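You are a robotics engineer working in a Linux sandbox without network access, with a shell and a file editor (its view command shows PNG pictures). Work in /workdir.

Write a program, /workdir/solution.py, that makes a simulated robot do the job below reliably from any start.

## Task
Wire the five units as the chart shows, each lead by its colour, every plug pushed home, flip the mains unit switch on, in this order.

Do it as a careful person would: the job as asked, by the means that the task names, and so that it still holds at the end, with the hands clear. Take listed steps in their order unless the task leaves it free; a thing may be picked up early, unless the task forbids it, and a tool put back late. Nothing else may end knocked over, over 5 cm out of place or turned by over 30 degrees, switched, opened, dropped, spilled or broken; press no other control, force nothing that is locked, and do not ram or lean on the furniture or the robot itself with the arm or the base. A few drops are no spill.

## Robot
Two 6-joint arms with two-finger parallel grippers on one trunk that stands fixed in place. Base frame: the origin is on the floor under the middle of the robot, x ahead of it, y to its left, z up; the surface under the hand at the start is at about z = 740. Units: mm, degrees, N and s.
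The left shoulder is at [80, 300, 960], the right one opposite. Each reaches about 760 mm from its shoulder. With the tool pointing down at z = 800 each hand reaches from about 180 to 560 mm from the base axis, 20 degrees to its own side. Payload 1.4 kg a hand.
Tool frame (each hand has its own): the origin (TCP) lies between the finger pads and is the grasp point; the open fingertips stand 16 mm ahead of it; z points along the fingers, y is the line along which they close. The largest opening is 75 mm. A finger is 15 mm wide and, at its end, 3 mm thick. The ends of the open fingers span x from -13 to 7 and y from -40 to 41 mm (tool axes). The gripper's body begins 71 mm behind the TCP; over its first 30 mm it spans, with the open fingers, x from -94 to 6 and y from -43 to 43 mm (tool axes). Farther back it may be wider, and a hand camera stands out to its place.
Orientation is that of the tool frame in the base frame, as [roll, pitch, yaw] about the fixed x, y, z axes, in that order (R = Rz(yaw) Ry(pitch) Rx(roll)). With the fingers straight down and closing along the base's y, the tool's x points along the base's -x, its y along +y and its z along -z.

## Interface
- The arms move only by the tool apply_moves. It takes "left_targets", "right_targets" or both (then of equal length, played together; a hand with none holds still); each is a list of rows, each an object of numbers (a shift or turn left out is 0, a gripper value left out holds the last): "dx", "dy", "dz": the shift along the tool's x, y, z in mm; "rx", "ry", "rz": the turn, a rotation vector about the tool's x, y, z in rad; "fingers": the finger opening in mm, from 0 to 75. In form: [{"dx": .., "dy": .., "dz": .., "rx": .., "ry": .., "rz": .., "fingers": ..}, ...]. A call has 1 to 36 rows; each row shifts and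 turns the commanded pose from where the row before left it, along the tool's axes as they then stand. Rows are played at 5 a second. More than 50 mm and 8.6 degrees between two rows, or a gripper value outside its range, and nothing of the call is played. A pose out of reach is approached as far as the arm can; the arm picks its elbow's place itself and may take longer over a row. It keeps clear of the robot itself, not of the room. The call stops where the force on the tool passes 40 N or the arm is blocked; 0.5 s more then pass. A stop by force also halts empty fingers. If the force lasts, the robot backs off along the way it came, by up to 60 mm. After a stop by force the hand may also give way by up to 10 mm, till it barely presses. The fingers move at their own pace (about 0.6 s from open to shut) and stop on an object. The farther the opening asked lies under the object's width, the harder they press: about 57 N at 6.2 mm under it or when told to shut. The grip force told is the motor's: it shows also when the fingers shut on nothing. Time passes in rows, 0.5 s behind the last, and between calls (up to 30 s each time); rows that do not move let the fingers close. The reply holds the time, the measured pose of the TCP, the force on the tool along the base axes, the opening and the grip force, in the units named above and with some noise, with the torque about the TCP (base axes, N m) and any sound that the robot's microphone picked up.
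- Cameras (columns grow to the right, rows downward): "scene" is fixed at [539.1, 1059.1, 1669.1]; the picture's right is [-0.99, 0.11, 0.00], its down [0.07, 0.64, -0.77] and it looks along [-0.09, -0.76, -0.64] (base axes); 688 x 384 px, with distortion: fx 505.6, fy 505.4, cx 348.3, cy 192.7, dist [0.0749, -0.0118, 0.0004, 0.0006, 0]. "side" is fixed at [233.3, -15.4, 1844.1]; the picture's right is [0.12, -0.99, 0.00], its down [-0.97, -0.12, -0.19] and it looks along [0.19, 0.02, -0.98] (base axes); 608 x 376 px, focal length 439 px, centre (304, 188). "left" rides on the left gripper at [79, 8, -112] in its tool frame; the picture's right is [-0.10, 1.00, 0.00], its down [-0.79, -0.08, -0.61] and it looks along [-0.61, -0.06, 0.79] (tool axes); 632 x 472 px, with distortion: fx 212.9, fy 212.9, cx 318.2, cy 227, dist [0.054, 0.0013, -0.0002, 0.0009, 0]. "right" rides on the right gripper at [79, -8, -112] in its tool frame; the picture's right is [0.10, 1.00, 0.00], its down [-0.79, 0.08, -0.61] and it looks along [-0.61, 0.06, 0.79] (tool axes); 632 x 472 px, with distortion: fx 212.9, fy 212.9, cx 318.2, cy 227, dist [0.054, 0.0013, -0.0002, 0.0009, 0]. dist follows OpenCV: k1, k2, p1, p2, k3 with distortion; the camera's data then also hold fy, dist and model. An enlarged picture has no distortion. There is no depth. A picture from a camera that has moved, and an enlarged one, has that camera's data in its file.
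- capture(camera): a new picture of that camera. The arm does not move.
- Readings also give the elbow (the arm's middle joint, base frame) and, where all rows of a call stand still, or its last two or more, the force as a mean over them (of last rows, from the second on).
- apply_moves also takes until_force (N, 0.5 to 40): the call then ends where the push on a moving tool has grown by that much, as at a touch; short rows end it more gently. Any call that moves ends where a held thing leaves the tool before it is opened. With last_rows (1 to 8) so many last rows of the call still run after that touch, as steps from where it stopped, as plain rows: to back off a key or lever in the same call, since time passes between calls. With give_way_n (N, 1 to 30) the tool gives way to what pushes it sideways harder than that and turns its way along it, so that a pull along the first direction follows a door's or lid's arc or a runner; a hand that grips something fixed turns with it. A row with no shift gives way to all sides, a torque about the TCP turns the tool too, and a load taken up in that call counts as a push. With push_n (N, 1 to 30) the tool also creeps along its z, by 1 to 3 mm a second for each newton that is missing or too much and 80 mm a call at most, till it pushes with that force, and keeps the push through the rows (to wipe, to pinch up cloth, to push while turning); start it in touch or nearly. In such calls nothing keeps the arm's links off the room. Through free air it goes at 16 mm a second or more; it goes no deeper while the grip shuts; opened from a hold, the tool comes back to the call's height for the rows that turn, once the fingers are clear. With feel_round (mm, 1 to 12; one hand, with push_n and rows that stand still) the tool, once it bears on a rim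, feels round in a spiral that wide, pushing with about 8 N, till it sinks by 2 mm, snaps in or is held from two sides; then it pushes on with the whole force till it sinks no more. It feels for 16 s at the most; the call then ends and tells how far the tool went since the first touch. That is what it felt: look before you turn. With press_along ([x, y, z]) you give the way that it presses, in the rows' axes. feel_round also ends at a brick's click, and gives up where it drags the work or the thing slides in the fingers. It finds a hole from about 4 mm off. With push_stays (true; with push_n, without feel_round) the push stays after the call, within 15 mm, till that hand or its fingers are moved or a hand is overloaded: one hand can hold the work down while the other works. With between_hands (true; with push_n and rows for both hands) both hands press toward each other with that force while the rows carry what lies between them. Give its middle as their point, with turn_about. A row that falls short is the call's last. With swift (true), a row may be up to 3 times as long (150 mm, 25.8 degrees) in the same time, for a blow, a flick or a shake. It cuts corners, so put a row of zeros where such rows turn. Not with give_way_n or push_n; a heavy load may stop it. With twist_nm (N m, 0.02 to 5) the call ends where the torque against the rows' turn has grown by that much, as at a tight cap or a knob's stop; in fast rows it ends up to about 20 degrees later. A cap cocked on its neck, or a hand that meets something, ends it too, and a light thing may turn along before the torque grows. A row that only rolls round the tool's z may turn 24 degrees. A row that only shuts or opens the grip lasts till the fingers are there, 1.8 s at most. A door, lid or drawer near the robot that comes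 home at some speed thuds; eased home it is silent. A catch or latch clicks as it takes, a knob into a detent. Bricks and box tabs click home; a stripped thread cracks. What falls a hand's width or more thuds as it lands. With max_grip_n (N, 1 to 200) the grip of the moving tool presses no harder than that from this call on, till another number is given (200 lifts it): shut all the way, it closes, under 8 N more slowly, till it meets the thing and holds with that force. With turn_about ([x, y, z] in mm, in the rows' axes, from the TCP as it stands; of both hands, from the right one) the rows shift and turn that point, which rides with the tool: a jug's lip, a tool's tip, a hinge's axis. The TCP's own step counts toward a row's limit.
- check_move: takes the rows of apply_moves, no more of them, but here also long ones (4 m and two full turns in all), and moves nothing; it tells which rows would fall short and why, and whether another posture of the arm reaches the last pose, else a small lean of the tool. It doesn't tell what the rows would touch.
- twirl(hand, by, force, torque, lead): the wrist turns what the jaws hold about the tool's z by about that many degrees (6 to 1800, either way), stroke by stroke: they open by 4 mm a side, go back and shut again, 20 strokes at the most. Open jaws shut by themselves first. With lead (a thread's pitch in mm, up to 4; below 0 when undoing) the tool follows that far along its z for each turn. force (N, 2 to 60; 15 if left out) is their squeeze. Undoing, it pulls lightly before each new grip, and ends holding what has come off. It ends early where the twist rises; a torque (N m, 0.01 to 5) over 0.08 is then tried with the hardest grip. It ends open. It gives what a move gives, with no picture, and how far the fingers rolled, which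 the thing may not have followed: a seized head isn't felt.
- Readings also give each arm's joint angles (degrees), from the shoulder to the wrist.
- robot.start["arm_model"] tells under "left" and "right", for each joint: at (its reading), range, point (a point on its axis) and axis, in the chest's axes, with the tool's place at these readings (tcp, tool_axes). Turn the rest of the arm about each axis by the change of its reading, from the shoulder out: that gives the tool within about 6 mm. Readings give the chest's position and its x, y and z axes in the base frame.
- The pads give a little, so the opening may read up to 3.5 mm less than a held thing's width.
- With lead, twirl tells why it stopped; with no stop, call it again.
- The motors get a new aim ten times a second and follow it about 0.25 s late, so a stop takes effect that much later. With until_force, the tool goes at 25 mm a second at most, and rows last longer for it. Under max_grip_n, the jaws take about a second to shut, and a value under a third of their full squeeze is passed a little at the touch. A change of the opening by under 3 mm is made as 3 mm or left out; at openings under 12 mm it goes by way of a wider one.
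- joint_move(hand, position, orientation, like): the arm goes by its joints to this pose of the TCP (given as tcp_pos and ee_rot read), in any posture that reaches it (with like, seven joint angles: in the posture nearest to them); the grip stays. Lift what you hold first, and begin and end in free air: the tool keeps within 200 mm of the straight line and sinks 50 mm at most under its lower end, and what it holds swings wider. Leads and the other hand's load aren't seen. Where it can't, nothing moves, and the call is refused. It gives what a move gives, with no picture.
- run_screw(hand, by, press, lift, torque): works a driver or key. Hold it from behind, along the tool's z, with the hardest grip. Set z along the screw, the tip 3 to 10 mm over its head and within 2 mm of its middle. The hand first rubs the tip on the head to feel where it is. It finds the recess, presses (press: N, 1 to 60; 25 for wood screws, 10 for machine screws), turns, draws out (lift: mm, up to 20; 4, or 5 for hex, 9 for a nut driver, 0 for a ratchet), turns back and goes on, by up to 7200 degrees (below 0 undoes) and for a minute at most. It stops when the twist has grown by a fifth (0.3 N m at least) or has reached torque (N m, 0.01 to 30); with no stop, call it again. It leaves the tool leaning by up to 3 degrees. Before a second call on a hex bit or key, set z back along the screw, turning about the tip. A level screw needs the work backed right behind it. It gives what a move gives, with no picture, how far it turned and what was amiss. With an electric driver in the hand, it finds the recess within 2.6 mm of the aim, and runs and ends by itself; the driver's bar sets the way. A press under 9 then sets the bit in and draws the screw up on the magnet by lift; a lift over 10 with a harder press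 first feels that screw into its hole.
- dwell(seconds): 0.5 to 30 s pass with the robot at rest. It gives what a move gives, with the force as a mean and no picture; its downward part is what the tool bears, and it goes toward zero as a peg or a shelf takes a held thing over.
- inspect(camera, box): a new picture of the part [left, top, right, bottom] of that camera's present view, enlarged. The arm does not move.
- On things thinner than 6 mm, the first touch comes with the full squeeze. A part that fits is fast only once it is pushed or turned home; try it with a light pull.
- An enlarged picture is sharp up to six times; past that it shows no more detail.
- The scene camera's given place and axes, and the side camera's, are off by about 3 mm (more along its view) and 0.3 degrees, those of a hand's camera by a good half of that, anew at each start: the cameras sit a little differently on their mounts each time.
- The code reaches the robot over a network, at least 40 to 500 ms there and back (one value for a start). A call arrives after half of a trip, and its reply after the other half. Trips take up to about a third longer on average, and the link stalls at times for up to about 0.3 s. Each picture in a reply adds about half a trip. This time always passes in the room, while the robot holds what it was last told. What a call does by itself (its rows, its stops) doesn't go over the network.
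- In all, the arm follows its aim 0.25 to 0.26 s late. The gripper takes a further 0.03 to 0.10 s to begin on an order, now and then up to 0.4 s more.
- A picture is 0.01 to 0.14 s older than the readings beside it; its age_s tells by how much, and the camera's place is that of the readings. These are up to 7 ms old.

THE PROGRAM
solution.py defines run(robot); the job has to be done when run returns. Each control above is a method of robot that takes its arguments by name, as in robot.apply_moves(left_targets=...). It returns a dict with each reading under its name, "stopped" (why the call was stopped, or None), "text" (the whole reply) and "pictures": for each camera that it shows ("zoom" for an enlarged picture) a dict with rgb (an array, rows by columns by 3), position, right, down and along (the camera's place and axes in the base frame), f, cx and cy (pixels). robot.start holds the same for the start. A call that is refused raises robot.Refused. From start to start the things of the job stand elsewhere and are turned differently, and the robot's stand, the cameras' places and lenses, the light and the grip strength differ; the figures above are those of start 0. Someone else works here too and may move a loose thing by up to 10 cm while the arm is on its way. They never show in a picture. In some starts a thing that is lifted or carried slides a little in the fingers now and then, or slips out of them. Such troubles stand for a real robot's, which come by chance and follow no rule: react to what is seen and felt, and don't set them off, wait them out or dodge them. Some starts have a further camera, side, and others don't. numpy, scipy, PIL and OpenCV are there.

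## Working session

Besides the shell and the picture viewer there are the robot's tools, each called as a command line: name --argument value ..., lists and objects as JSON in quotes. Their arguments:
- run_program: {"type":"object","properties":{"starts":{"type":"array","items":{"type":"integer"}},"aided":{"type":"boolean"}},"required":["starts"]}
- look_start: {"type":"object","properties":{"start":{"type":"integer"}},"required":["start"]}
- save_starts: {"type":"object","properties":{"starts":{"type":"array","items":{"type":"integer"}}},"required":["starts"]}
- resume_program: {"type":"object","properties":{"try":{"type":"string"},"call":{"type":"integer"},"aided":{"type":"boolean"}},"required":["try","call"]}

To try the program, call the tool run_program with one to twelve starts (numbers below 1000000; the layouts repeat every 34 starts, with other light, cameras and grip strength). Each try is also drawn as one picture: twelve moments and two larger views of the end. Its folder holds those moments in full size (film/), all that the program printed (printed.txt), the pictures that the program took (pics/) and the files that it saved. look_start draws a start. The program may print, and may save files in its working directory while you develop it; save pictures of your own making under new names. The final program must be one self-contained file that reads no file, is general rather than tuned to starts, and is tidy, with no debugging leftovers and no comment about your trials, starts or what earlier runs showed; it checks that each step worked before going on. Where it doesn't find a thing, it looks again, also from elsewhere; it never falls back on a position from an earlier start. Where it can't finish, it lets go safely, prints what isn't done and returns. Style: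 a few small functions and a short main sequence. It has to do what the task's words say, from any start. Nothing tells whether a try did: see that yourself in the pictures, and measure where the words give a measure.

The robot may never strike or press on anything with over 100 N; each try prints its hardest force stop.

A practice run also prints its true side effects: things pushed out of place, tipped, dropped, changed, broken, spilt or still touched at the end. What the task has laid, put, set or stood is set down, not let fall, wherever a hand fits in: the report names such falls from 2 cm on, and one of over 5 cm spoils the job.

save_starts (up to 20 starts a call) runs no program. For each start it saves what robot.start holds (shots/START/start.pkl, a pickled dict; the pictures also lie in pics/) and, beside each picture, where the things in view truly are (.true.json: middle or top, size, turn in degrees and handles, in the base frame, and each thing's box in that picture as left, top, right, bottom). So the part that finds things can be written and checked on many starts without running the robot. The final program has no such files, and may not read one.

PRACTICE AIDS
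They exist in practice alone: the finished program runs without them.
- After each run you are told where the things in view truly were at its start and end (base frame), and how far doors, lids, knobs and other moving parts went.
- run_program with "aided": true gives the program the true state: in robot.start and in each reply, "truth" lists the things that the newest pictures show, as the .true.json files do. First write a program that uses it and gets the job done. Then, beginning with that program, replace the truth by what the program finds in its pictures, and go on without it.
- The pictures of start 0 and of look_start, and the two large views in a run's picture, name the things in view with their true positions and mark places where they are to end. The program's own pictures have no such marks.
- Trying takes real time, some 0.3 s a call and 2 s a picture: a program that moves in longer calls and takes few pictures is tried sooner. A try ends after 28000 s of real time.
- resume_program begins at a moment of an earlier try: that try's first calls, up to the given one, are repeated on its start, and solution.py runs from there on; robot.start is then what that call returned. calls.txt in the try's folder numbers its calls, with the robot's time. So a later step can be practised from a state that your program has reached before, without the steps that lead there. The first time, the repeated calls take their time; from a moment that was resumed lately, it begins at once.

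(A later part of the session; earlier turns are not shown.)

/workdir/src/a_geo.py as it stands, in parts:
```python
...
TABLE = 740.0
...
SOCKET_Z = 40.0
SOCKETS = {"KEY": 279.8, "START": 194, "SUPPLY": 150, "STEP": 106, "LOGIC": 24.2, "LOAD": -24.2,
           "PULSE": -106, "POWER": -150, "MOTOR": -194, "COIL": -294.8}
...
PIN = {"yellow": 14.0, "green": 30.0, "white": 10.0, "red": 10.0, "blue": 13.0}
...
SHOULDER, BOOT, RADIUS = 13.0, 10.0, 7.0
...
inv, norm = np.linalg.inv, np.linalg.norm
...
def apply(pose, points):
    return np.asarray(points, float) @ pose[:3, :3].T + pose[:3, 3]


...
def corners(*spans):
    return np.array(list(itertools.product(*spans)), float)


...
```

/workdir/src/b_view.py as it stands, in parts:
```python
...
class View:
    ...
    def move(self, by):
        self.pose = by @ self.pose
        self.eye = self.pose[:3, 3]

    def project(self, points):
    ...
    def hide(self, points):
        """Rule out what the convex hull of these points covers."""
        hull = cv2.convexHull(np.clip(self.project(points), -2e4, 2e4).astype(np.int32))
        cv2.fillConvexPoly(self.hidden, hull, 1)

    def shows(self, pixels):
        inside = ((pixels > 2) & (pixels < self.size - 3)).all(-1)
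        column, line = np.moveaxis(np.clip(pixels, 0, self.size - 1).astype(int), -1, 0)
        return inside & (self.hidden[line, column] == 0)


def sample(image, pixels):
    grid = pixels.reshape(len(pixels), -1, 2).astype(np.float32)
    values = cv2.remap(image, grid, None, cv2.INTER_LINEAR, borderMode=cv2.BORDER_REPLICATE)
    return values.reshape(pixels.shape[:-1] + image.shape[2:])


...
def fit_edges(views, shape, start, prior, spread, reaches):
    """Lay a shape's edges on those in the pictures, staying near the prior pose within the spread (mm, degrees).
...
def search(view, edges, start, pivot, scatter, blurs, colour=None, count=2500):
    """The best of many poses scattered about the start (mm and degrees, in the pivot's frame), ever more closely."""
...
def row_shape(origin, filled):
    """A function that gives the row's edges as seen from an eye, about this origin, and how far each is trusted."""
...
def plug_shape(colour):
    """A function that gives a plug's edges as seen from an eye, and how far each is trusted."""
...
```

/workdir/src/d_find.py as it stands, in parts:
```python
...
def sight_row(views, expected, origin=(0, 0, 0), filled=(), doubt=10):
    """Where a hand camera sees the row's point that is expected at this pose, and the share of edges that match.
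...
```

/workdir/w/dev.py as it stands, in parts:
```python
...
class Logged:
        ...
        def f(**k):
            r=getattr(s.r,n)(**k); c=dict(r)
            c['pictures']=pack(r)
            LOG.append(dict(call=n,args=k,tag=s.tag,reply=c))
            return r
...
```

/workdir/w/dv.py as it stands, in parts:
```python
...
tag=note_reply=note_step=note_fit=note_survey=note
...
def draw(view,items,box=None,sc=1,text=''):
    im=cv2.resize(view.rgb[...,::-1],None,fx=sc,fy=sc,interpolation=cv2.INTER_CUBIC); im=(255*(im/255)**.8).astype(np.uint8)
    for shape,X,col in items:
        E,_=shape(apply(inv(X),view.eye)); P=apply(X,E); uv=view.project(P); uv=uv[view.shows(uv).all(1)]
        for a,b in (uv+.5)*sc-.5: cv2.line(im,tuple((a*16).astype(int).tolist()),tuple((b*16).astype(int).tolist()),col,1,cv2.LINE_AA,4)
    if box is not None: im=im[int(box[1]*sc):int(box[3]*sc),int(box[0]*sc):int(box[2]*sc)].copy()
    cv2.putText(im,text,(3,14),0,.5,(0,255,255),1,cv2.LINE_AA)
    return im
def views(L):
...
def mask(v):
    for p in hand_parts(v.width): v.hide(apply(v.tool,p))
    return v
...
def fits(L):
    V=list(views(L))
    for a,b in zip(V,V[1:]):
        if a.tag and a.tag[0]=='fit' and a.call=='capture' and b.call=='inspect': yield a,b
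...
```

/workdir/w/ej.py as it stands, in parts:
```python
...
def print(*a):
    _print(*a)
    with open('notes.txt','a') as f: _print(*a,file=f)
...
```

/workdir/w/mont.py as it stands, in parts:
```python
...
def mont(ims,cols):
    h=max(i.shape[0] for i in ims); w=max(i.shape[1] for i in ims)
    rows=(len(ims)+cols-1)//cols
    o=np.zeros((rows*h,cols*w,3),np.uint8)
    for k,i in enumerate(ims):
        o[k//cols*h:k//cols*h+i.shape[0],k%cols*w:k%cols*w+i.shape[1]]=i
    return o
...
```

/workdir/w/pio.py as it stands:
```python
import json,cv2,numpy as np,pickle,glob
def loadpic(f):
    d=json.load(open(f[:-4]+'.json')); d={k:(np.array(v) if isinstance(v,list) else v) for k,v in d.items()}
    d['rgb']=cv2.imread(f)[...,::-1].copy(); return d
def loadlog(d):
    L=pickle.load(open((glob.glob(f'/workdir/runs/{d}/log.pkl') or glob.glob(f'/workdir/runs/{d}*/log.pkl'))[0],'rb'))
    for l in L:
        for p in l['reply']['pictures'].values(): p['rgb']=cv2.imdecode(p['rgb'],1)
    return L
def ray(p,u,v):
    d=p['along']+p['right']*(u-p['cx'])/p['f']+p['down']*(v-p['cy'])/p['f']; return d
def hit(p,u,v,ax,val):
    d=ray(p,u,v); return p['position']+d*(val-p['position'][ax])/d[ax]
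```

```bash
cd /workdir && python3 w/sum.py 020_start17 020_start26 020_start20 | sed -E 's/ f\.[0-9]+\/\.[0-9]+//g; s/ g0,-40,0//' | cut -c1-330
```

```text
## /020_start17
 crossed {'red'}
14 y KEY/l (480,360|70): h0.96 h0.95 w13.0 H0.85 1.1 4.1 7.3 10.4 p16:14.1* HOME crossed {'red'}
50 y START/l (416,146|-110): h0.95 h0.94 w13.2 H0.81 1.4 4.1 6.0 9.6 p16:11.1 p19:11.8 p22:13.4 p25:15.3* HOME crossed {'red'}
89 w LOGIC/l (442,-26|-80): h0.99 L0.26/0.01 h1.0 w13.0 H0.8 3.6 3.9 3.6 4.1 MISS SLID 2.0 2.0 1.6 1.4 MISS 2.7 3.2 2.7 2.4 MISS 2.6 2.8 2.4 2.0 MISS <white lead: the plug did not go in> crossed {'red', 'green'}
165 b PULSE/r (332,-222|-80) g0,-20,0 MOVE: h0.91 h0.86 w14.3 crossed {'red', 'green'}
187 b PULSE/r (344,-214|-30): h0.87 h0.93 w14.1 H0.72 2.8 4.1 7.0 8.3 p16:10.9 p19:12.8* HOME crossed {'red'}
224 b STEP/r (282,118|90) g0,-20,0 MOVE: h0.99 h0.95 w14.1 crossed {'red'}
247 b STEP/l (380,142|60): h1.0 h0.87 w14.1 H0.87 2.1 2.9 5.5 7.5 p16:8.5 p19:11.8* HOME
284 g COIL/l (408,-188|-90) MOVE: h0.71 h0.99 w12.7
307 g COIL/r (398,-224|-60): h0.96 h0.98 w12.7 H0.81 3.5 6.1 13.6 21.3 p16:24.0 p19:26.4 p22:30.4 p25:33.1* HOME
345 g MOTOR/r (370,-82|100): h0.9 h0.94 w12.7 H0.72 1.8 5.2 13.5 19.5 p16:25.0 p19:31.4* HOME
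382 w SUPPLY/l (356,260|80): h0.96 L0.07/0.3 h1.0 w12.9 H0.86 3.1 4.3 5.8 7.5 p16:8.6 p19:10.4 p22:12.9* HOME
420 w LOGIC/l (392,4|-80): h0.94 L0.32/0.1 h0.9 w13.0 H0.8 2.9 3.2 3.2 3.3 MISS 2.5 2.8 3.1 3.2 MISS 2.8 3.0 3.1 3.5 MISS 2.5 2.7 3.1 3.2 MISS <white lead: the plug did not go in>
496 w LOGIC/l (418,42|-30): h0.95 L0.3/0.27 h0.97 w13.0 H0.67 SLID SLID -0.5 -0.5 -0.6 -0.5 MISS SLID -1.0 -0.9 -1.0 -1.2 MISS -0.1 -0.1 -0.3 -0.4 MISS -0.1 -0.4 -0.1 -0.5 MISS <white lead: the plug did not go in>
570 r LOAD/r (362,36|80): h0.9 h0.89 w12.7 H0.71 3.5 4.3 6.0 7.0 p16:7.9 p19:12.0* HOME
608 r POWER/l (304,-122|-120) g0,-20,0 MOVE: h0.92 h1.0 w13.0
632 r POWER/r (388,-124|-40): h0.98 h0.98 w12.7 H0.88 2.4 3.7 5.0 9.5* HOME
666 w LOGIC/r (418,52|-20) MOVE: h0.91 L0.28/0.03 h0.86 w13.0
687 w LOGIC/l (442,62|0): h0.58 <white lead: no plug where one was seen>
703 w LOGIC/l (230,216|80) g0,18,0 MOVE: h0.46 <white lead: no plug where one was seen>
718 w LOGIC/r (224,-222|-100) g0,0,180 MOVE: h0.7 L0.0/0.0 h0.64 w0.0 h0.68 L0.8/0.0 <white lead: the plug lies the other way round>
742 w LOGIC/r (224,-222|83) g28,0,0 MOVE: h0.68 L0.86/0.0 <white lead: the plug lies the other way round>
758 w LOGIC/r (224,-222|-93) g-28,0,178 MOVE: h0.62 L0.83/0.0 <white lead: the plug lies the other way round>
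774 w LOGIC/r (224,-222|80) g0,0,0 MOVE: h0.76 h0.7 w0.0 <white lead: the fingers did not close on the plug>
796 w LOGIC/r (224,-222|80) g14,0,0 MOVE: h0.74 L0.28/0.0 h0.49 w0.0 h0.62 L0.0/0.0 h0.56 COMB24 w0.0 h0.59 <white lead: no plug where one was seen>
831 w LOGIC/r (226,-132|80) g14,0,0 MOVE: h0.55 <white lead: no plug where one was seen>
847 w LOGIC/r (230,124|-100) g0,0,180 MOVE: h0.46 <white lead: no plug where one was seen> REFUSED
863 w LOGIC/l (248,292|100) g0,-20,0 MOVE: h0.42 <white lead: no plug where one was seen>
884 w LOGIC/r (294,146|80) g13,-40,-5 MOVE: h0.48 <white lead: no plug where one was seen>
900 w LOGIC/l (240,204|-90) g0,-20,0 MOVE: h0.49 <white lead: no plug where one was seen>
921 w LOGIC/l (288,-74|90) g0,0,180 MOVE: h0.5 <white lead: no plug where one was seen>
943 w LOGIC/r (288,-154|-100) g0,22,179 MOVE: h0.62 L0.0/0.0 h0.64 w0.0 h0.64 L0.0/0.0 h0.49 COMB24 w0.0 h0.52 <white lead: no plug where one was seen>
984 w LOGIC/l (288,56|-80) g-28,-20,5 MOVE: h0.36 <white lead: no plug where one was seen>
1012 w LOGIC/r (224,-370|-100) g31,21,174 MOVE: h0.51 <white lead: no plug where one was seen>
1034 w LOGIC/l (288,132|-110) g-14,-20,2 MOVE: h0.33 <white lead: no plug where one was seen>
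1061 w LOGIC/l (238,362|100) g28,0,0 MOVE: h0.45 <white lead: no plug where one was seen> <Not done: no plug is home in LOGIC, and the switch is left off.> <real 1937>
## /020_start20
 crossed {'yellow'}
14 w LOGIC/l (434,-108|-70): h0.97 L0.4/0.88 h0.98 w13.2 H0.81 3.3 4.6 5.8 7.7 p16:11.2* HOME
51 w SUPPLY/r (326,144|100): h0.85 h0.7 w12.9 H0.79 SLID 2.1 4.8 7.7 11.7* HOME
87 y KEY/l (388,68|60) g0,-34,0: h0.78 h0.89 w12.9 H0.66 SNAG [-29. 62. SNAG [0. 0. <yellow lead: the plug was held back on its way>
119 r LOAD/r (390,-22|80): h0.94 h0.96 w12.9 H0.83 1.8 4.6 5.9 8.0 p16:10.6* HOME
156 r POWER/r (304,-266|-100) g0,0,0 MOVE: h0.97 h0.98 w13.2
178 r POWER/r (326,-238|-50): h0.82 h0.95 w13.4 H0.75 2.0 4.0 5.7 7.3 p16:10.0* HOME
213 g COIL/r (372,-416|-90): h0.93 h0.92 w13.4 H0.8 SLID 3.1 7.0 11.3 12.7 p16:13.8 p19:14.8 p22:16.7 p25:14.5! p28:22.8! p30:31.8*! HOME
254 g MOTOR/r (356,-192|90): h0.85 h0.95 w14.3 H0.82 2.8 7.2 11.5 16.8 p16:19.0 p19:19.7 p22:23.7 p25:29.5* HOME
292 b STEP/r (296,176|70): h0.99 h0.98 w14.0 H0.83 3.6 7.5 9.4 13.9* HOME crossed {'yellow'}
327 b PULSE/r (206,-162|-110) g0,22,179 MOVE: h0.89 h0.9 w14.0
350 b PULSE/r (364,-172|-40): h0.91 h0.98 w14.0 H0.85 1.0 3.3 5.4 9.8* HOME
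383 y KEY/l (386,96|30): h0.94 L0.45/1.0 h0.94 w12.9 H0.84 3.5 5.6 8.4 12.3* HOME
418 y START/l (286,104|-130): h0.96 h0.94 w13.2 H0.83 SLID 0.8 3.1 6.0 8.9 p16:10.3 p19:10.8 p22:12.7 p25:15.0* HOME knob 0.84 11.4 8.7 w11.2 s6:-0.2 s10:2.7 s14:14.0 s18:15.7 s22:15.6 knob 0.86 11.1 -9.0 <All plugs are home and the switch is on.> <real 995>
## /020_start26
 crossed {'red'}
14 y START/l (464,94|-80): h0.98 h0.97 w13.0 H0.86 1.4 3.7 7.0 8.7 p16:10.1 p19:10.6 p22:11.1 p25:12.6! p28:12.4! p30:12.6! p30:14.6*! HOME
56 y KEY/l (408,388|80): h0.96 h0.97 w14.1 H0.87 2.2 3.5 6.2 7.2 p16:8.4 p19:8.9 p22:9.6 p25:10.0! p28:7.7! p30:4.6! p30:-5.3! p30:-4.2! p32:11.5*! HOME
100 r POWER/r (472,-274|-90) g0,-34,0: h0.95 h0.91 w13.0 H0.84 SLID 4.0 6.0 9.0 10.4 p16:13.4* HOME
137 r LOAD/l (470,42|30): h0.95 h0.96 w13.1 H0.82 3.0 3.4 3.6 3.8 MISS 3.0 5.7 9.0 12.4* HOME
184 w LOGIC/l (420,42|-70): h0.94 h0.95 w13.1 H0.92 3.6 5.3 7.0 9.3 p16:11.6* HOME
220 w SUPPLY/l (326,230|110) g0,18,0 MOVE: h1.0 h1.0 w13.1
243 w SUPPLY/l (328,218|90) g0,0,0 MOVE: h0.92 h0.91 w14.0
265 w SUPPLY/l (396,222|40): h0.79 h0.88 w14.0 H0.8 2.9 3.8 5.9 9.2* HOME
299 g COIL/r (510,-212|60) g-13,-40,5 MOVE LEAD: h0.9 L1.0/0.0 <green lead: the plug lies the other way round>
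314 b PULSE/l (310,-172|-80): h1.0 h1.0 w14.0 H0.79 4.0 4.8 8.0 9.1 p16:10.5 p19:13.4* HOME
352 b STEP/r (276,158|110) g0,-20,0 MOVE: h0.92 h1.0 w14.2 REFUSED
375 b STEP/l (340,138|40): h0.86 h0.88 w14.3 H0.85 1.6 2.2 5.8 7.3 p16:11.5* HOME
416 g MOTOR/r (418,-32|120) g0,0,0 MOVE: h0.81 h0.74 w13.4 SNAG [-15. -21. SNAG [-25. -36. <green lead: the plug was held back on its way>
447 g COIL/r (440,-254|-110) g31,-0,177 MOVE: h0.92 h0.86 w13.5
469 g COIL/r (446,-244|-110) g31,-0,177 MOVE: h0.9 h0.89 w13.6
491 g COIL/r (430,-232|-110) g31,-0,177 MOVE: h0.88 h0.93 w13.6
513 g COIL/r (430,-226|-110) g31,-0,177 MOVE: h0.89 h0.9 w13.9
534 g MOTOR/r (440,16|70): h0.79 h0.81 w0.9 h0.73 L0.21/0.33 h0.77 COMB24 w12.8 H0.51 <green lead: the fingers hold another plug>
566 g COIL/r (430,-202|-120) g31,-0,177 MOVE: h0.87 h0.92 w13.8
588 g MOTOR/r (436,24|80): h0.83 h0.85 w13.3 H0.83 <green lead: the fingers hold another plug>
611 g COIL/r (430,-216|-110) g0,18,0 MOVE: h0.89 h0.97 w14.0
634 g COIL/r (376,-220|-30): h1.0 h0.99 w13.2 H0.81 4.4 9.3 10.3 10.7 p16:10.8 p19:11.2 p22:11.4 p25:11.5 p28:7.2! p30:3.9! p30:12.4! p30:9.5! p32:-1.3! p32:0.3! p32:18.3! p32:21.2! NO SNAP seated COIL 0.9 regrip [ 2.3 H0.86 p16:22.6 p19:23.4 p22:24.2 p25:26.2 p28:27.4! p30:28.6! p30:29.0! p30:29.7! p32:30.8! p32:32.4*!
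704 g MOTOR/r (428,-50|100): h0.84 h0.8 w12.9 H0.55 <green lead: the fingers hold another plug>
727 g MOTOR/r (438,-62|90) g0,-34,0: h0.67 h0.71 w13.1 H0.71 SNAG [-26. -16. 3.4 9.9 15.9 16.9 p16:17.8 p19:23.3 p22:32.9* HOME knob 0.87 11.0 9.0 w10.9 s6:1.3 s10:7.9 s14:16.9 s18:17.5 knob 0.85 11.1 -8.8 <All plugs are home and the switch is on.> <real 1591>
```

```bash
cd /workdir && grep -E "^(9[0-9]|1[0-6][0-9]) " runs/020_start17/notes.txt | grep -E "fit|held|feel 13" | cut -c1-230; grep -E "^(4[2-9][0-9]|5[0-2][0-9]) " runs/020_start17/notes.txt | grep -E "fit|held|feel 13" | cut -c1-230 | head -22
cat > w/fv.py <<'E'
from dv import *
# fv.py run,idx.. : zoom at a fit with the fitted plug and row drawn
ims=[]
for a in sys.argv[1:]:
  run,*idx=a.split(','); L=loadlog(run); idx=[int(i) for i in idx]; F=list(fits(L))
  for i in idx:
    whole,near=min(F,key=lambda f:abs(f[1].i-i)); _,colour,socket,mouth,held=whole.tag; e=near.tool@held
    plug,ps=fit_edges([near],plug_shape(colour),e,e,(0.7,.5,.5,3,1,.5),(5,3,3))
    for v in(whole,near):
        mask(v); v.hide(apply(plug,corners((-40,SHOULDER),(-8,8),(-8,8)))); v.hide(apply(plug,corners((0,SHOULDER+PIN[colour]),(-4,4),(-4,4))))
    o=(0,SOCKETS[socket],SOCKET_Z); m,sh=sight_row([whole,near],mouth,o,(),5); near.hidden[:]=0
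    ims.append(draw(near,[(plug_shape(colour),plug,(255,0,255)),(row_shape(o,()),m,(0,255,0))],box=(156,76,476,396),sc=1.18,text=f'{run} {near.i} {ps:.2f} {sh:.2f}'))
cv2.imwrite('w/m.png',mont(ims,4))
E
python3 w/fv.py 020_start17,105,108,122,150,400,438,515,530
```

```text
98 t166 held 0.8 [-0.6 -1.  -1.4 -0.5  2.1 -0.5]
106 t179 fit 0.69 0.93 tip [-30.    0.8 -10.5  -0.6   4.4  -0.1] dheld [-0.2  0.1 -0.1  0.1 -0.3 -0.4] [([472.0, 65.0, 770.0], -89.0, 92)]
109 t184 fit 0.69 0.95 tip [-5.5 -1.9 -2.6 -0.1 -0.8 -0.3] dheld [-0.3  0.   0.3  0.4 -0.4  0. ] [([496.0, 63.0, 777.0], -89.0, 96)]
113 t198   feel 13 4.1 [ 7.4 -0.3  3.7 -0.3 -1.   0.4] [-14.8   1.3   1.1] set()
118 t203 fit 0.81 0.89 tip [-13.4   0.4  -8.8   1.1  13.5  -0.8] dheld [-3.7  0.1 -1.2  0.9 14.8 -0.6] [([493.0, 65.0, 778.0], -89.0, 96)]
121 t209 fit 0.51 0.9 tip [-3.6 -1.6 -0.4  0.9  2.3 -0.8] dheld [ 0.2  0.2 -0.  -0.  -0.1 -0.2] [([501.0, 63.0, 781.0], -89.0, 109)]
125 t222   feel 13 1.4 [ 4.6  0.7  2.1 -0.3 -0.6  0.4] [-11.9  -0.1  -0.8] set()
130 t227 fit 0.73 0.91 tip [-7.3  1.8 -0.3  1.2  1.4  0. ] dheld [-0.1 -0.3 -0.1 -0.   0.5 -0.1] [([497.0, 66.0, 780.0], -88.0, 112)]
133 t232 fit 0.43 0.88 tip [-4.5  0.4 -0.4  2.5  0.5 -0.1] dheld [-0.1 -0.5 -0.1  1.4  0.1  0. ] [([500.0, 64.0, 781.0], -89.0, 113)]
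137 t245   feel 13 2.4 [ 5.7 -0.3  3.1 -0.3 -0.9  0.5] [-11.2   0.   -1.3] set()
142 t251 fit 0.58 0.91 tip [-14.3  -1.6   0.4   2.5  -1.7  -0.1] dheld [-0.1  0.2  0.1  0.1  0.1 -0. ] [([490.0, 63.0, 780.0], -89.0, 114)]
145 t256 fit 0.56 0.92 tip [-5.4  0.5 -0.6  2.2  1.5  0.1] dheld [ 0.  -0.1 -0.  -0.4 -0.   0. ] [([499.0, 65.0, 780.0], -88.0, 112)]
149 t268   feel 13 2.0 [ 5.3  1.6  3.9  0.2 -1.1  0.7] [-15.8   3.6   1.5] set()
429 t741 held 0.8 [-1.2 -0.6 -0.3  2.8 -2.4  0.5]
437 t754 fit 0.53 0.85 tip [-31.9 -13.2  -9.6  -0.1   1.2  -0.9] dheld [-0.1 -0.  -0.3 -1.1 -0.5 -0.5] [([471.0, 53.0, 771.0], -94.0, 88)]
440 t759 fit 0.64 0.83 tip [ -7.2 -12.1  -1.9   0.9   2.4  -1.5] dheld [-0.  -0.1 -0.2  0.9 -0.2  0.3] [([495.0, 53.0, 779.0], -93.0, 89)]
444 t772   feel 13 3.3 [ 6.4 -8.7  3.9 -1.1 -1.  -0.8] [-13.4  -2.2   1.2] set()
449 t778 fit 0.64 0.79 tip [-7.9 -9.7 -0.   1.8 -3.4 -0.5] dheld [ 0.2 -0.2 -0.   0.1 -0.   0.1] [([495.0, 56.0, 779.0], -90.0, 91)]
452 t784 fit 0.68 0.77 tip [-6.5 -9.9  1.3  1.1  0.4  0.1] dheld [ 0.   0.2 -0.1 -0.7 -0.1  0.2] [([496.0, 55.0, 782.0], -93.0, 88)]
456 t798   feel 13 3.2 [  6.2 -11.    3.4  -1.3  -0.9   0. ] [-11.4  -3.9   0.7] set()
461 t804 fit 0.72 0.83 tip [-6.6 -9.3  0.4  0.3  1.3 -0.5] dheld [ 0.1  0.1  0.  -0.2 -0.1  0. ] [([496.0, 55.0, 781.0], -93.0, 88)]
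464 t810 fit 0.7 0.82 tip [-4.5 -9.7  0.5  1.2 -0.   0.1] dheld [ 0.  -0.2  0.1  0.4 -0.4  0.2] [([498.0, 55.0, 780.0], -91.0, 90)]
468 t824   feel 13 3.5 [ 6.6 -8.2  2.3 -0.9 -0.9  0.1] [-12.7  -1.4   0.1] set()
473 t830 fit 0.71 0.8 tip [-12.4  -8.3  -0.2   1.6  -1.3   0.5] dheld [-0.1  0.1  0.1  0.2 -0.1  0.2] [([491.0, 56.0, 779.0], -91.0, 90)]
476 t836 fit 0.65 0.79 tip [ -5.6 -10.    0.3   0.2  -0.7  -0.5] dheld [ 0.   0.1 -0.3 -1.4  0.5 -0.1] [([497.0, 55.0, 781.0], -93.0, 89)]
480 t850   feel 13 3.2 [ 6.2 -9.6  2.9 -1.3 -0.6  0.1] [-12.4  -1.8  -0.6] set()
505 t887 held 0.67 [-1.3 -0.9 -0.4  1.9 -0.2 -0.1]
511 t897 fit 0.84 0.87 tip [-34.   -2.5 -13.7   0.1   7.9  -0.6] dheld [-1.5 -0.  -0.2 -1.3  3.8 -0.5] [([472.0, 62.0, 767.0], -90.0, 90)]
514 t902 fit 0.7 0.87 tip [-5.7 -5.2 -3.1 -0.8  2.1 -1.6] dheld [-0.3  0.5 -0.1 -0.7  3.  -0.9] [([501.0, 60.0, 778.0], -83.0, 98)]
518 t916   feel 13 -0.5 [ 2.7 -0.5  2.6  0.1 -0.8  0. ] [-14.8   1.1   1.1] set()
523 t922 fit 0.73 0.84 tip [-9.2 -0.3 -1.8  0.3 -2.  -0.3] dheld [-0.3 -0.5  0.   0.3 -0.2  0.2] [([497.0, 64.0, 779.0], -79.0, 100)]
526 t928 fit 0.83 0.86 tip [-6.6 -2.5 -2.9  0.2  8.4 -1.4] dheld [-0.3 -0.1 -1.7  0.   7.9 -1.3] [([500.0, 62.0, 783.0], -81.0, 98)]
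```

View /workdir/w/m.png

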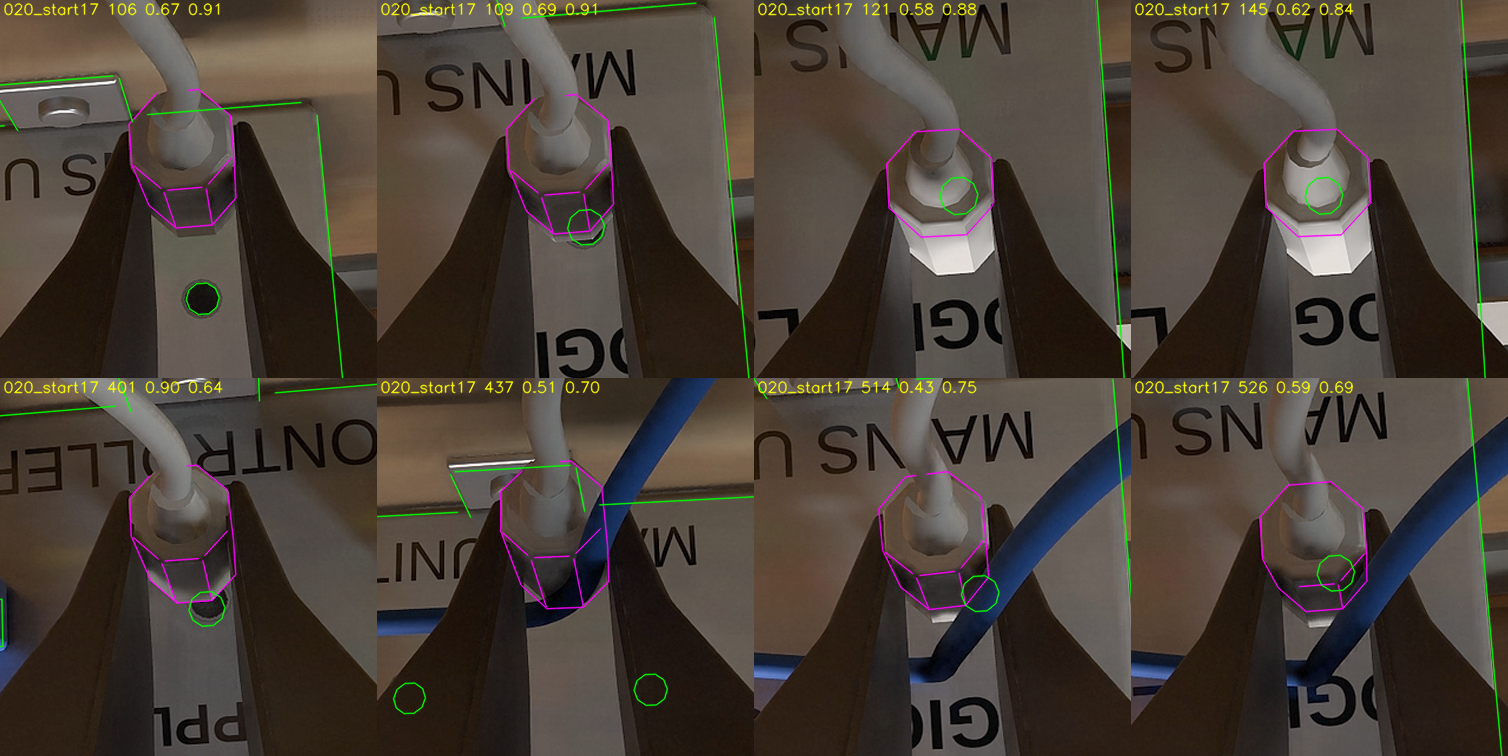

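```bash
cd /workdir && cat > w/ef2.py <<'E'
import re,glob,sys,numpy as np,collections
np.set_printoptions(precision=1,suppress=True,linewidth=200)
R=collections.defaultdict(list); first=[]
for f in sorted(sum((glob.glob('runs/'+a+'*/notes.txt') for a in sys.argv[1:]),[])):
    c=None; last=None
    for l in open(f):
        if ' == ' in l: c=l.split()[3]; n=0
        m=re.search(r'fit (\S+) (\S+) tip \[(.*?)\] dheld.*\[\(\[(.*?)\], (\S+), (\S+)\)\]',l)
        if m:
            tip=np.array(m[3].split(),float); tilt=float(m[6]); yaw=float(m[5]); last=(tip,tilt,yaw,float(m[1]),f[5:16],l.split()[0])
        if 'feel 8' in l and last: 
            tip,tilt,yaw,ps,run,i=last
            rev=yaw>0; t=(90-tilt)*(-1 if rev else 1)
            if abs(abs(yaw)-90)<15: R[c].append((tip[4]-t,tip[5]-(yaw%180-90),ps,run,i,n))
            n+=1
for c,v in R.items():
    e=np.array([x[0] for x in v if x[5]==0]); print(c,len(e),'pitch err',np.percentile(e,[0,5,25,50,75,95,100]),'yaw',np.percentile([x[1] for x in v if x[5]==0],[5,50,95]),[(round(x[0],1),x[2],x[3][4:],x[4]) for x in v if abs(x[0])>3.5 and x[5]==0])
E
python3 w/ef2.py 019 020; python3 w/sum.py 019 020 | grep -c "HOME"; python3 w/sum.py 019 020 | grep MISS | sed -E 's/ f\.[0-9]+\/\.[0-9]+//g; s/ g0,-40,0//' | cut -c1-200
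```

```text
yellow 32 pitch err [-1.7 -1.4 -0.4  0.2  0.9  2.3  2.9] yaw [-0.4  0.2  1.1] []
green 32 pitch err [-3.4 -0.3  0.8  2.3  3.   4.4  4.6] yaw [-1.2 -0.1  0.8] [(np.float64(4.3), 0.73, 'start8/', '105'), (np.float64(3.8), 0.83, 'start22', '107'), (np.float64(4.6), 0.96, 'start23', '93'), (np.float64(4.6), 0.82, 'start26', '651')]
red 32 pitch err [-1.4 -1.2 -0.5  0.1  1.7  3.6 19.6] yaw [-0.9  0.1  0.7] [(np.float64(3.7), 0.8, 'start4/', '34'), (np.float64(19.6), 0.92, 'start8/', '263')]
blue 31 pitch err [-2.6 -2.4 -1.5 -0.9  0.1  2.7  3. ] yaw [-0.9 -0.2  0.5] []
white 34 pitch err [-4.9 -1.7 -0.8  0.1  2.1  5.2 10.1] yaw [-3.9  0.1  2.1] [(np.float64(-4.9), 0.77, 'start12', '372'), (np.float64(5.2), 0.69, 'start17', '109'), (np.float64(10.1), 0.7, 'start17', '514'), (np.float64(5.3), 0.79, 'start24', '291')]
157
304 b STEP/r (262,190|100) g0,-34,0: h0.91 h0.92 w14.3 H0.86 -0.9 -1.1 -0.9 -0.4 MISS 0.1 0.1 0.6 1.2 MISS 2.4 3.4 7.0 9.1 p16:13.3* HOME
502 r LOAD/r (368,-4|50): h0.91 h0.94 w14.3 H0.95 -1.8 -0.3 1.0 2.2 MISS 4.8 5.5 6.3 6.3 MISS 2.0 4.1 5.4 6.9 p16:7.5 p19:8.9 p22:11.4* HOME knob 0.87 11.0 8.9 w11.2 s6:-0.4 s10:6.6 s14:15.9 s18:16.2 
421 r LOAD/r (288,28|110): h0.96 h0.92 w12.9 H0.84 4.0 4.2 4.0 4.4 MISS 3.6 3.9 3.8 4.0 MISS -0.2 2.2 4.1 7.1 p16:8.9* HOME
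541 b PULSE/l (268,-196|-100): h0.92 h1.0 w14.0 H0.87 -0.0 -0.2 0.1 0.4 MISS -0.2 -0.1 -0.2 0.2 MISS 2.4 3.5 6.7 8.2 p16:12.8* HOME
354 b PULSE/r (368,-206|-70): h0.64 h1.0 w14.0 H0.79 SLID 0.8 1.0 1.2 1.3 MISS 1.3 4.4 8.1 10.3 p16:14.1* HOME
51 r LOAD/r (392,26|60): h0.99 h1.0 w12.9 H0.89 1.8 2.1 1.9 2.2 MISS 2.6 2.8 2.9 2.9 MISS 2.8 4.2 5.8 7.4 p16:8.8 p19:12.4* HOME
245 r POWER/r (324,-242|-70): h0.98 h1.0 w12.9 H0.81 SLID 2.1 2.4 2.0 1.7 MISS SLID 9.6 11.0 11.4 11.2 p16:11.0 p19:11.0 p22:10.9 p25:11.1 p28:11.1 p30:11.1 p30:11.0 p30:11.2 p32:11.1 p32:11.0 p32:11.
312 r LOAD/r (272,-6|150) g0,-34,0: h0.9 h0.98 w13.1 H0.77 SLID SLID 1.9 2.2 2.3 2.5 MISS 1.8 4.7 7.0 11.0* HOME
89 w LOGIC/l (442,-26|-80): h0.99 L0.26/0.01 h1.0 w13.0 H0.8 3.6 3.9 3.6 4.1 MISS SLID 2.0 2.0 1.6 1.4 MISS 2.7 3.2 2.7 2.4 MISS 2.6 2.8 2.4 2.0 MISS <white lead: the plug did not go in> crossed {'red
420 w LOGIC/l (392,4|-80): h0.94 L0.32/0.1 h0.9 w13.0 H0.8 2.9 3.2 3.2 3.3 MISS 2.5 2.8 3.1 3.2 MISS 2.8 3.0 3.1 3.5 MISS 2.5 2.7 3.1 3.2 MISS <white lead: the plug did not go in>
496 w LOGIC/l (418,42|-30): h0.95 L0.3/0.27 h0.97 w13.0 H0.67 SLID SLID -0.5 -0.5 -0.6 -0.5 MISS SLID -1.0 -0.9 -1.0 -1.2 MISS -0.1 -0.1 -0.3 -0.4 MISS -0.1 -0.4 -0.1 -0.5 MISS <white lead: the plug d
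279 r LOAD/r (352,68|90): h0.96 h0.98 w13.0 H0.81 SLID SLID 1.8 1.8 2.3 2.4 MISS 2.4 3.0 5.1 6.7 p16:7.7 p19:11.5* HOME
201 w SUPPLY/r (302,106|120): h0.92 h0.89 w12.9 H0.79 SLID 2.9 3.1 3.7 4.1 MISS 1.7 1.6 2.5 3.0 MISS 1.2 3.7 5.8 7.8 p16:12.0* HOME
383 b PULSE/r (310,-260|-80) g0,-34,0: h0.95 h1.0 w14.3 H0.73 -1.9 -2.2 -1.9 -1.5 MISS SLID 4.6 7.4 9.5 13.4* HOME
137 r LOAD/l (470,42|30): h0.95 h0.96 w13.1 H0.82 3.0 3.4 3.6 3.8 MISS 3.0 5.7 9.0 12.4* HOME
```

```bash
cd /workdir && python3 w/sum.py 019_start8 | grep -E "^245" | cut -c200-520; grep -E "^(25[0-9]|26[0-9]|27[0-9]) " runs/019_start8/notes.txt | grep -E "fit|held|slid" | cut -c1-200; sed -i 's/box=(156,76,476,396),sc=1.18/box=(216,116,416,316),sc=1.89/' w/fv.py; python3 w/fv.py 020_start17,109 020_start24,291 019_start12,372 019_start4,34 019_start8,260,263 020_start23,93 020_start26,651
```

```text
.1 p30:11.0 p30:11.2 p32:11.1 p32:11.0 p32:11.1 p32:11.2 NO SNAP seated POWER 0.39
253 t466 held 0.81 [-0.1  0.   1.2 -0.4  0.6 -0. ]
260 t478 fit 0.85 0.87 tip [-26.7  -4.7 -14.3  -1.2   5.3  -2.3] dheld [ 0.2 -0.1 -0.2 -0.2  0.  -0.1] [([430.0, -114.0, 765.0], -92.0, 88)]
263 t484 slid 0.6895535640507581 0.9161973252244617
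263 t484 fit 0.92 0.85 tip [ -3.1  -1.  -15.4  -0.3  17.6  -0.6] dheld [ 2.2  1.2 -4.1  0.2 16.7 -0.5] [([451.0, -111.0, 775.0], -90.0, 92)]
272 t504 fit 0.76 0.87 tip [-4.7  1.  -3.  -2.1 -4.2  0.6] dheld [ 0.4 -0.2 -0.2 -2.3 -0.5 -0. ] [([447.0, -110.0, 779.0], -88.0, 110)]
275 t511 slid 0.7144134899034448 0.9341948161954465
275 t511 fit 0.93 0.87 tip [ 0.2 -0.2  1.  -2.6 -1.6  0.1] dheld [ 6.4 -0.1 -0.2  0.1  0.3  0.5] [([446.0, -111.0, 785.0], -89.0, 106)]
```

View /workdir/w/m.png

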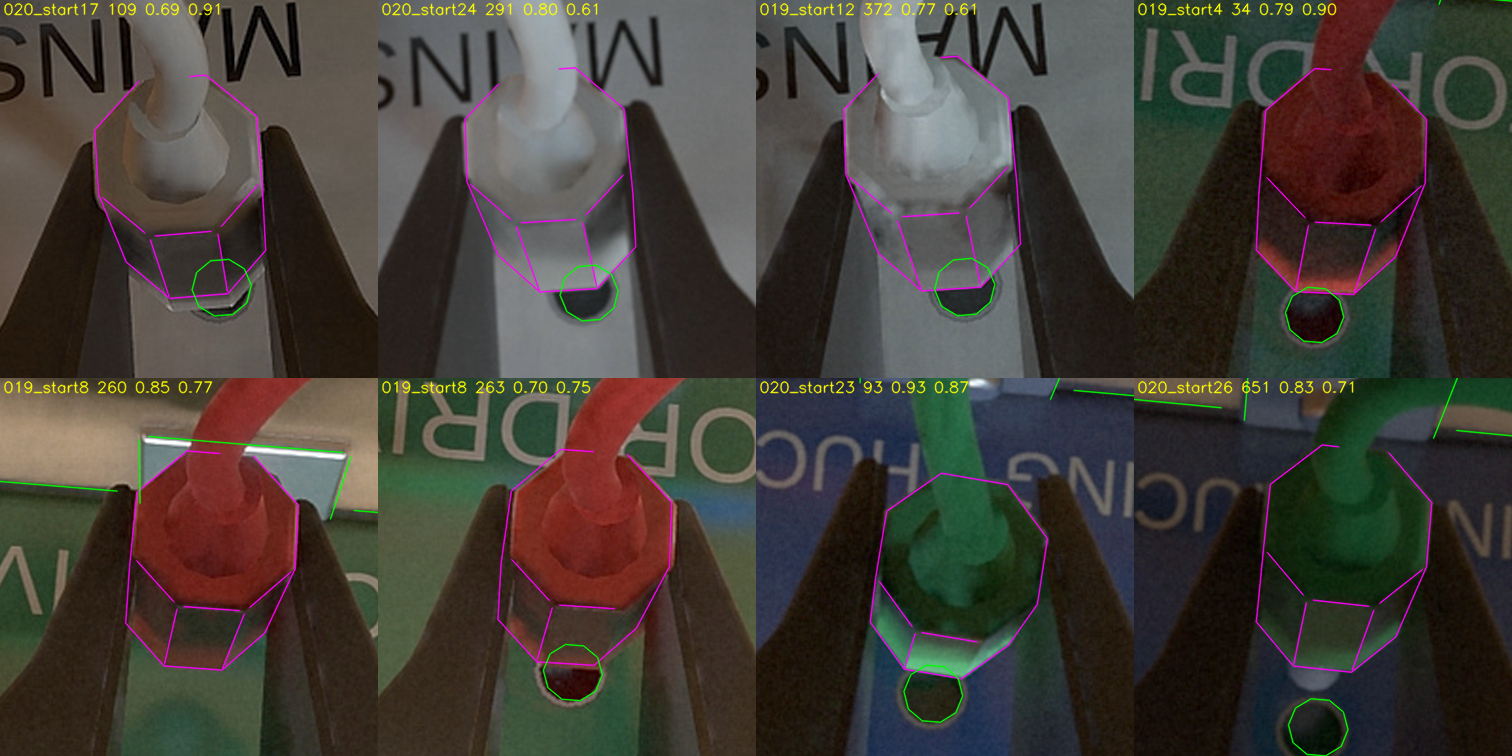

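```bash
cd /workdir && grep -E "^(416|447|469|491|513|566|611) .* == " runs/020_start26/notes.txt | cut -c1-140; cat > w/sv.py <<'E'
from dv import *
# sv.py run,idx.. : the table from above at the surveys that end before these calls
ims=[]; G=np.stack(np.broadcast_arrays(*np.ogrid[570:240:-1.3,400:-400:-1.3],TABLE+12),-1)
for a in sys.argv[1:]:
  run,*idx=a.split(','); L=loadlog(run); V=[v for v in views(L) if v.tag[:1]==('survey',)]
  for i in map(int,idx):
    k=min(range(0,len(V),4),key=lambda k:abs(V[k+3].i-i)); im=np.zeros(G.shape,np.uint8)
    for pair in(V[k:k+2],V[k+2:k+4]):
        _,filled,row=pair[0].tag; [mask(v) for v in pair]; r,sh=sight_row(pair,row,filled=filled)
        for v in pair:
            v.move(row@inv(r)); v.hidden[:]=0; px=v.project(G); ok=v.shows(px)&(G[...,1]*(1 if v.hand=='left' else -1)>=0); im[ok]=sample(v.rgb,px)[ok]
    im=(255*(im[...,::-1]/255)**.7).astype(np.uint8); cv2.putText(im,f'{run} {V[k+3].i}',(3,248),0,.5,(0,255,255),1,cv2.LINE_AA); ims.append(im)
cv2.imwrite('w/m.png',mont(ims,2))
E
python3 w/sv.py 020_start26,14,137,299,416,469,588 020_start17,165,420,666,703
```

```text
416 t746 == green [418. -32.] 120 MOTOR right [0. 0. 0.] (array([ 405.56, -113.15]), 0, '')
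447 t805 == green [ 440. -254.] -110 COIL right [ 31.26  -0.   177.28] (array([ 435.22, -214.  ]), -60, '')
469 t842 == green [ 446. -244.] -110 COIL right [ 31.26  -0.   177.28] (array([ 435.22, -213.95]), -60, '')
491 t880 == green [ 430. -232.] -110 COIL right [ 31.26  -0.   177.28] (array([ 435.22, -213.95]), -60, '')
513 t916 == green [ 430. -226.] -110 COIL right [ 31.26  -0.   177.28] (array([ 435.22, -213.95]), -60, '')
566 t1013 == green [ 430. -202.] -120 COIL right [ 31.26  -0.   177.28] (array([ 435.22, -213.95]), -60, '')
611 t1088 == green [ 430. -216.] -110 COIL right [ 0. 18.  0.] (array([ 375.22, -216.  ]), 0, '')
```

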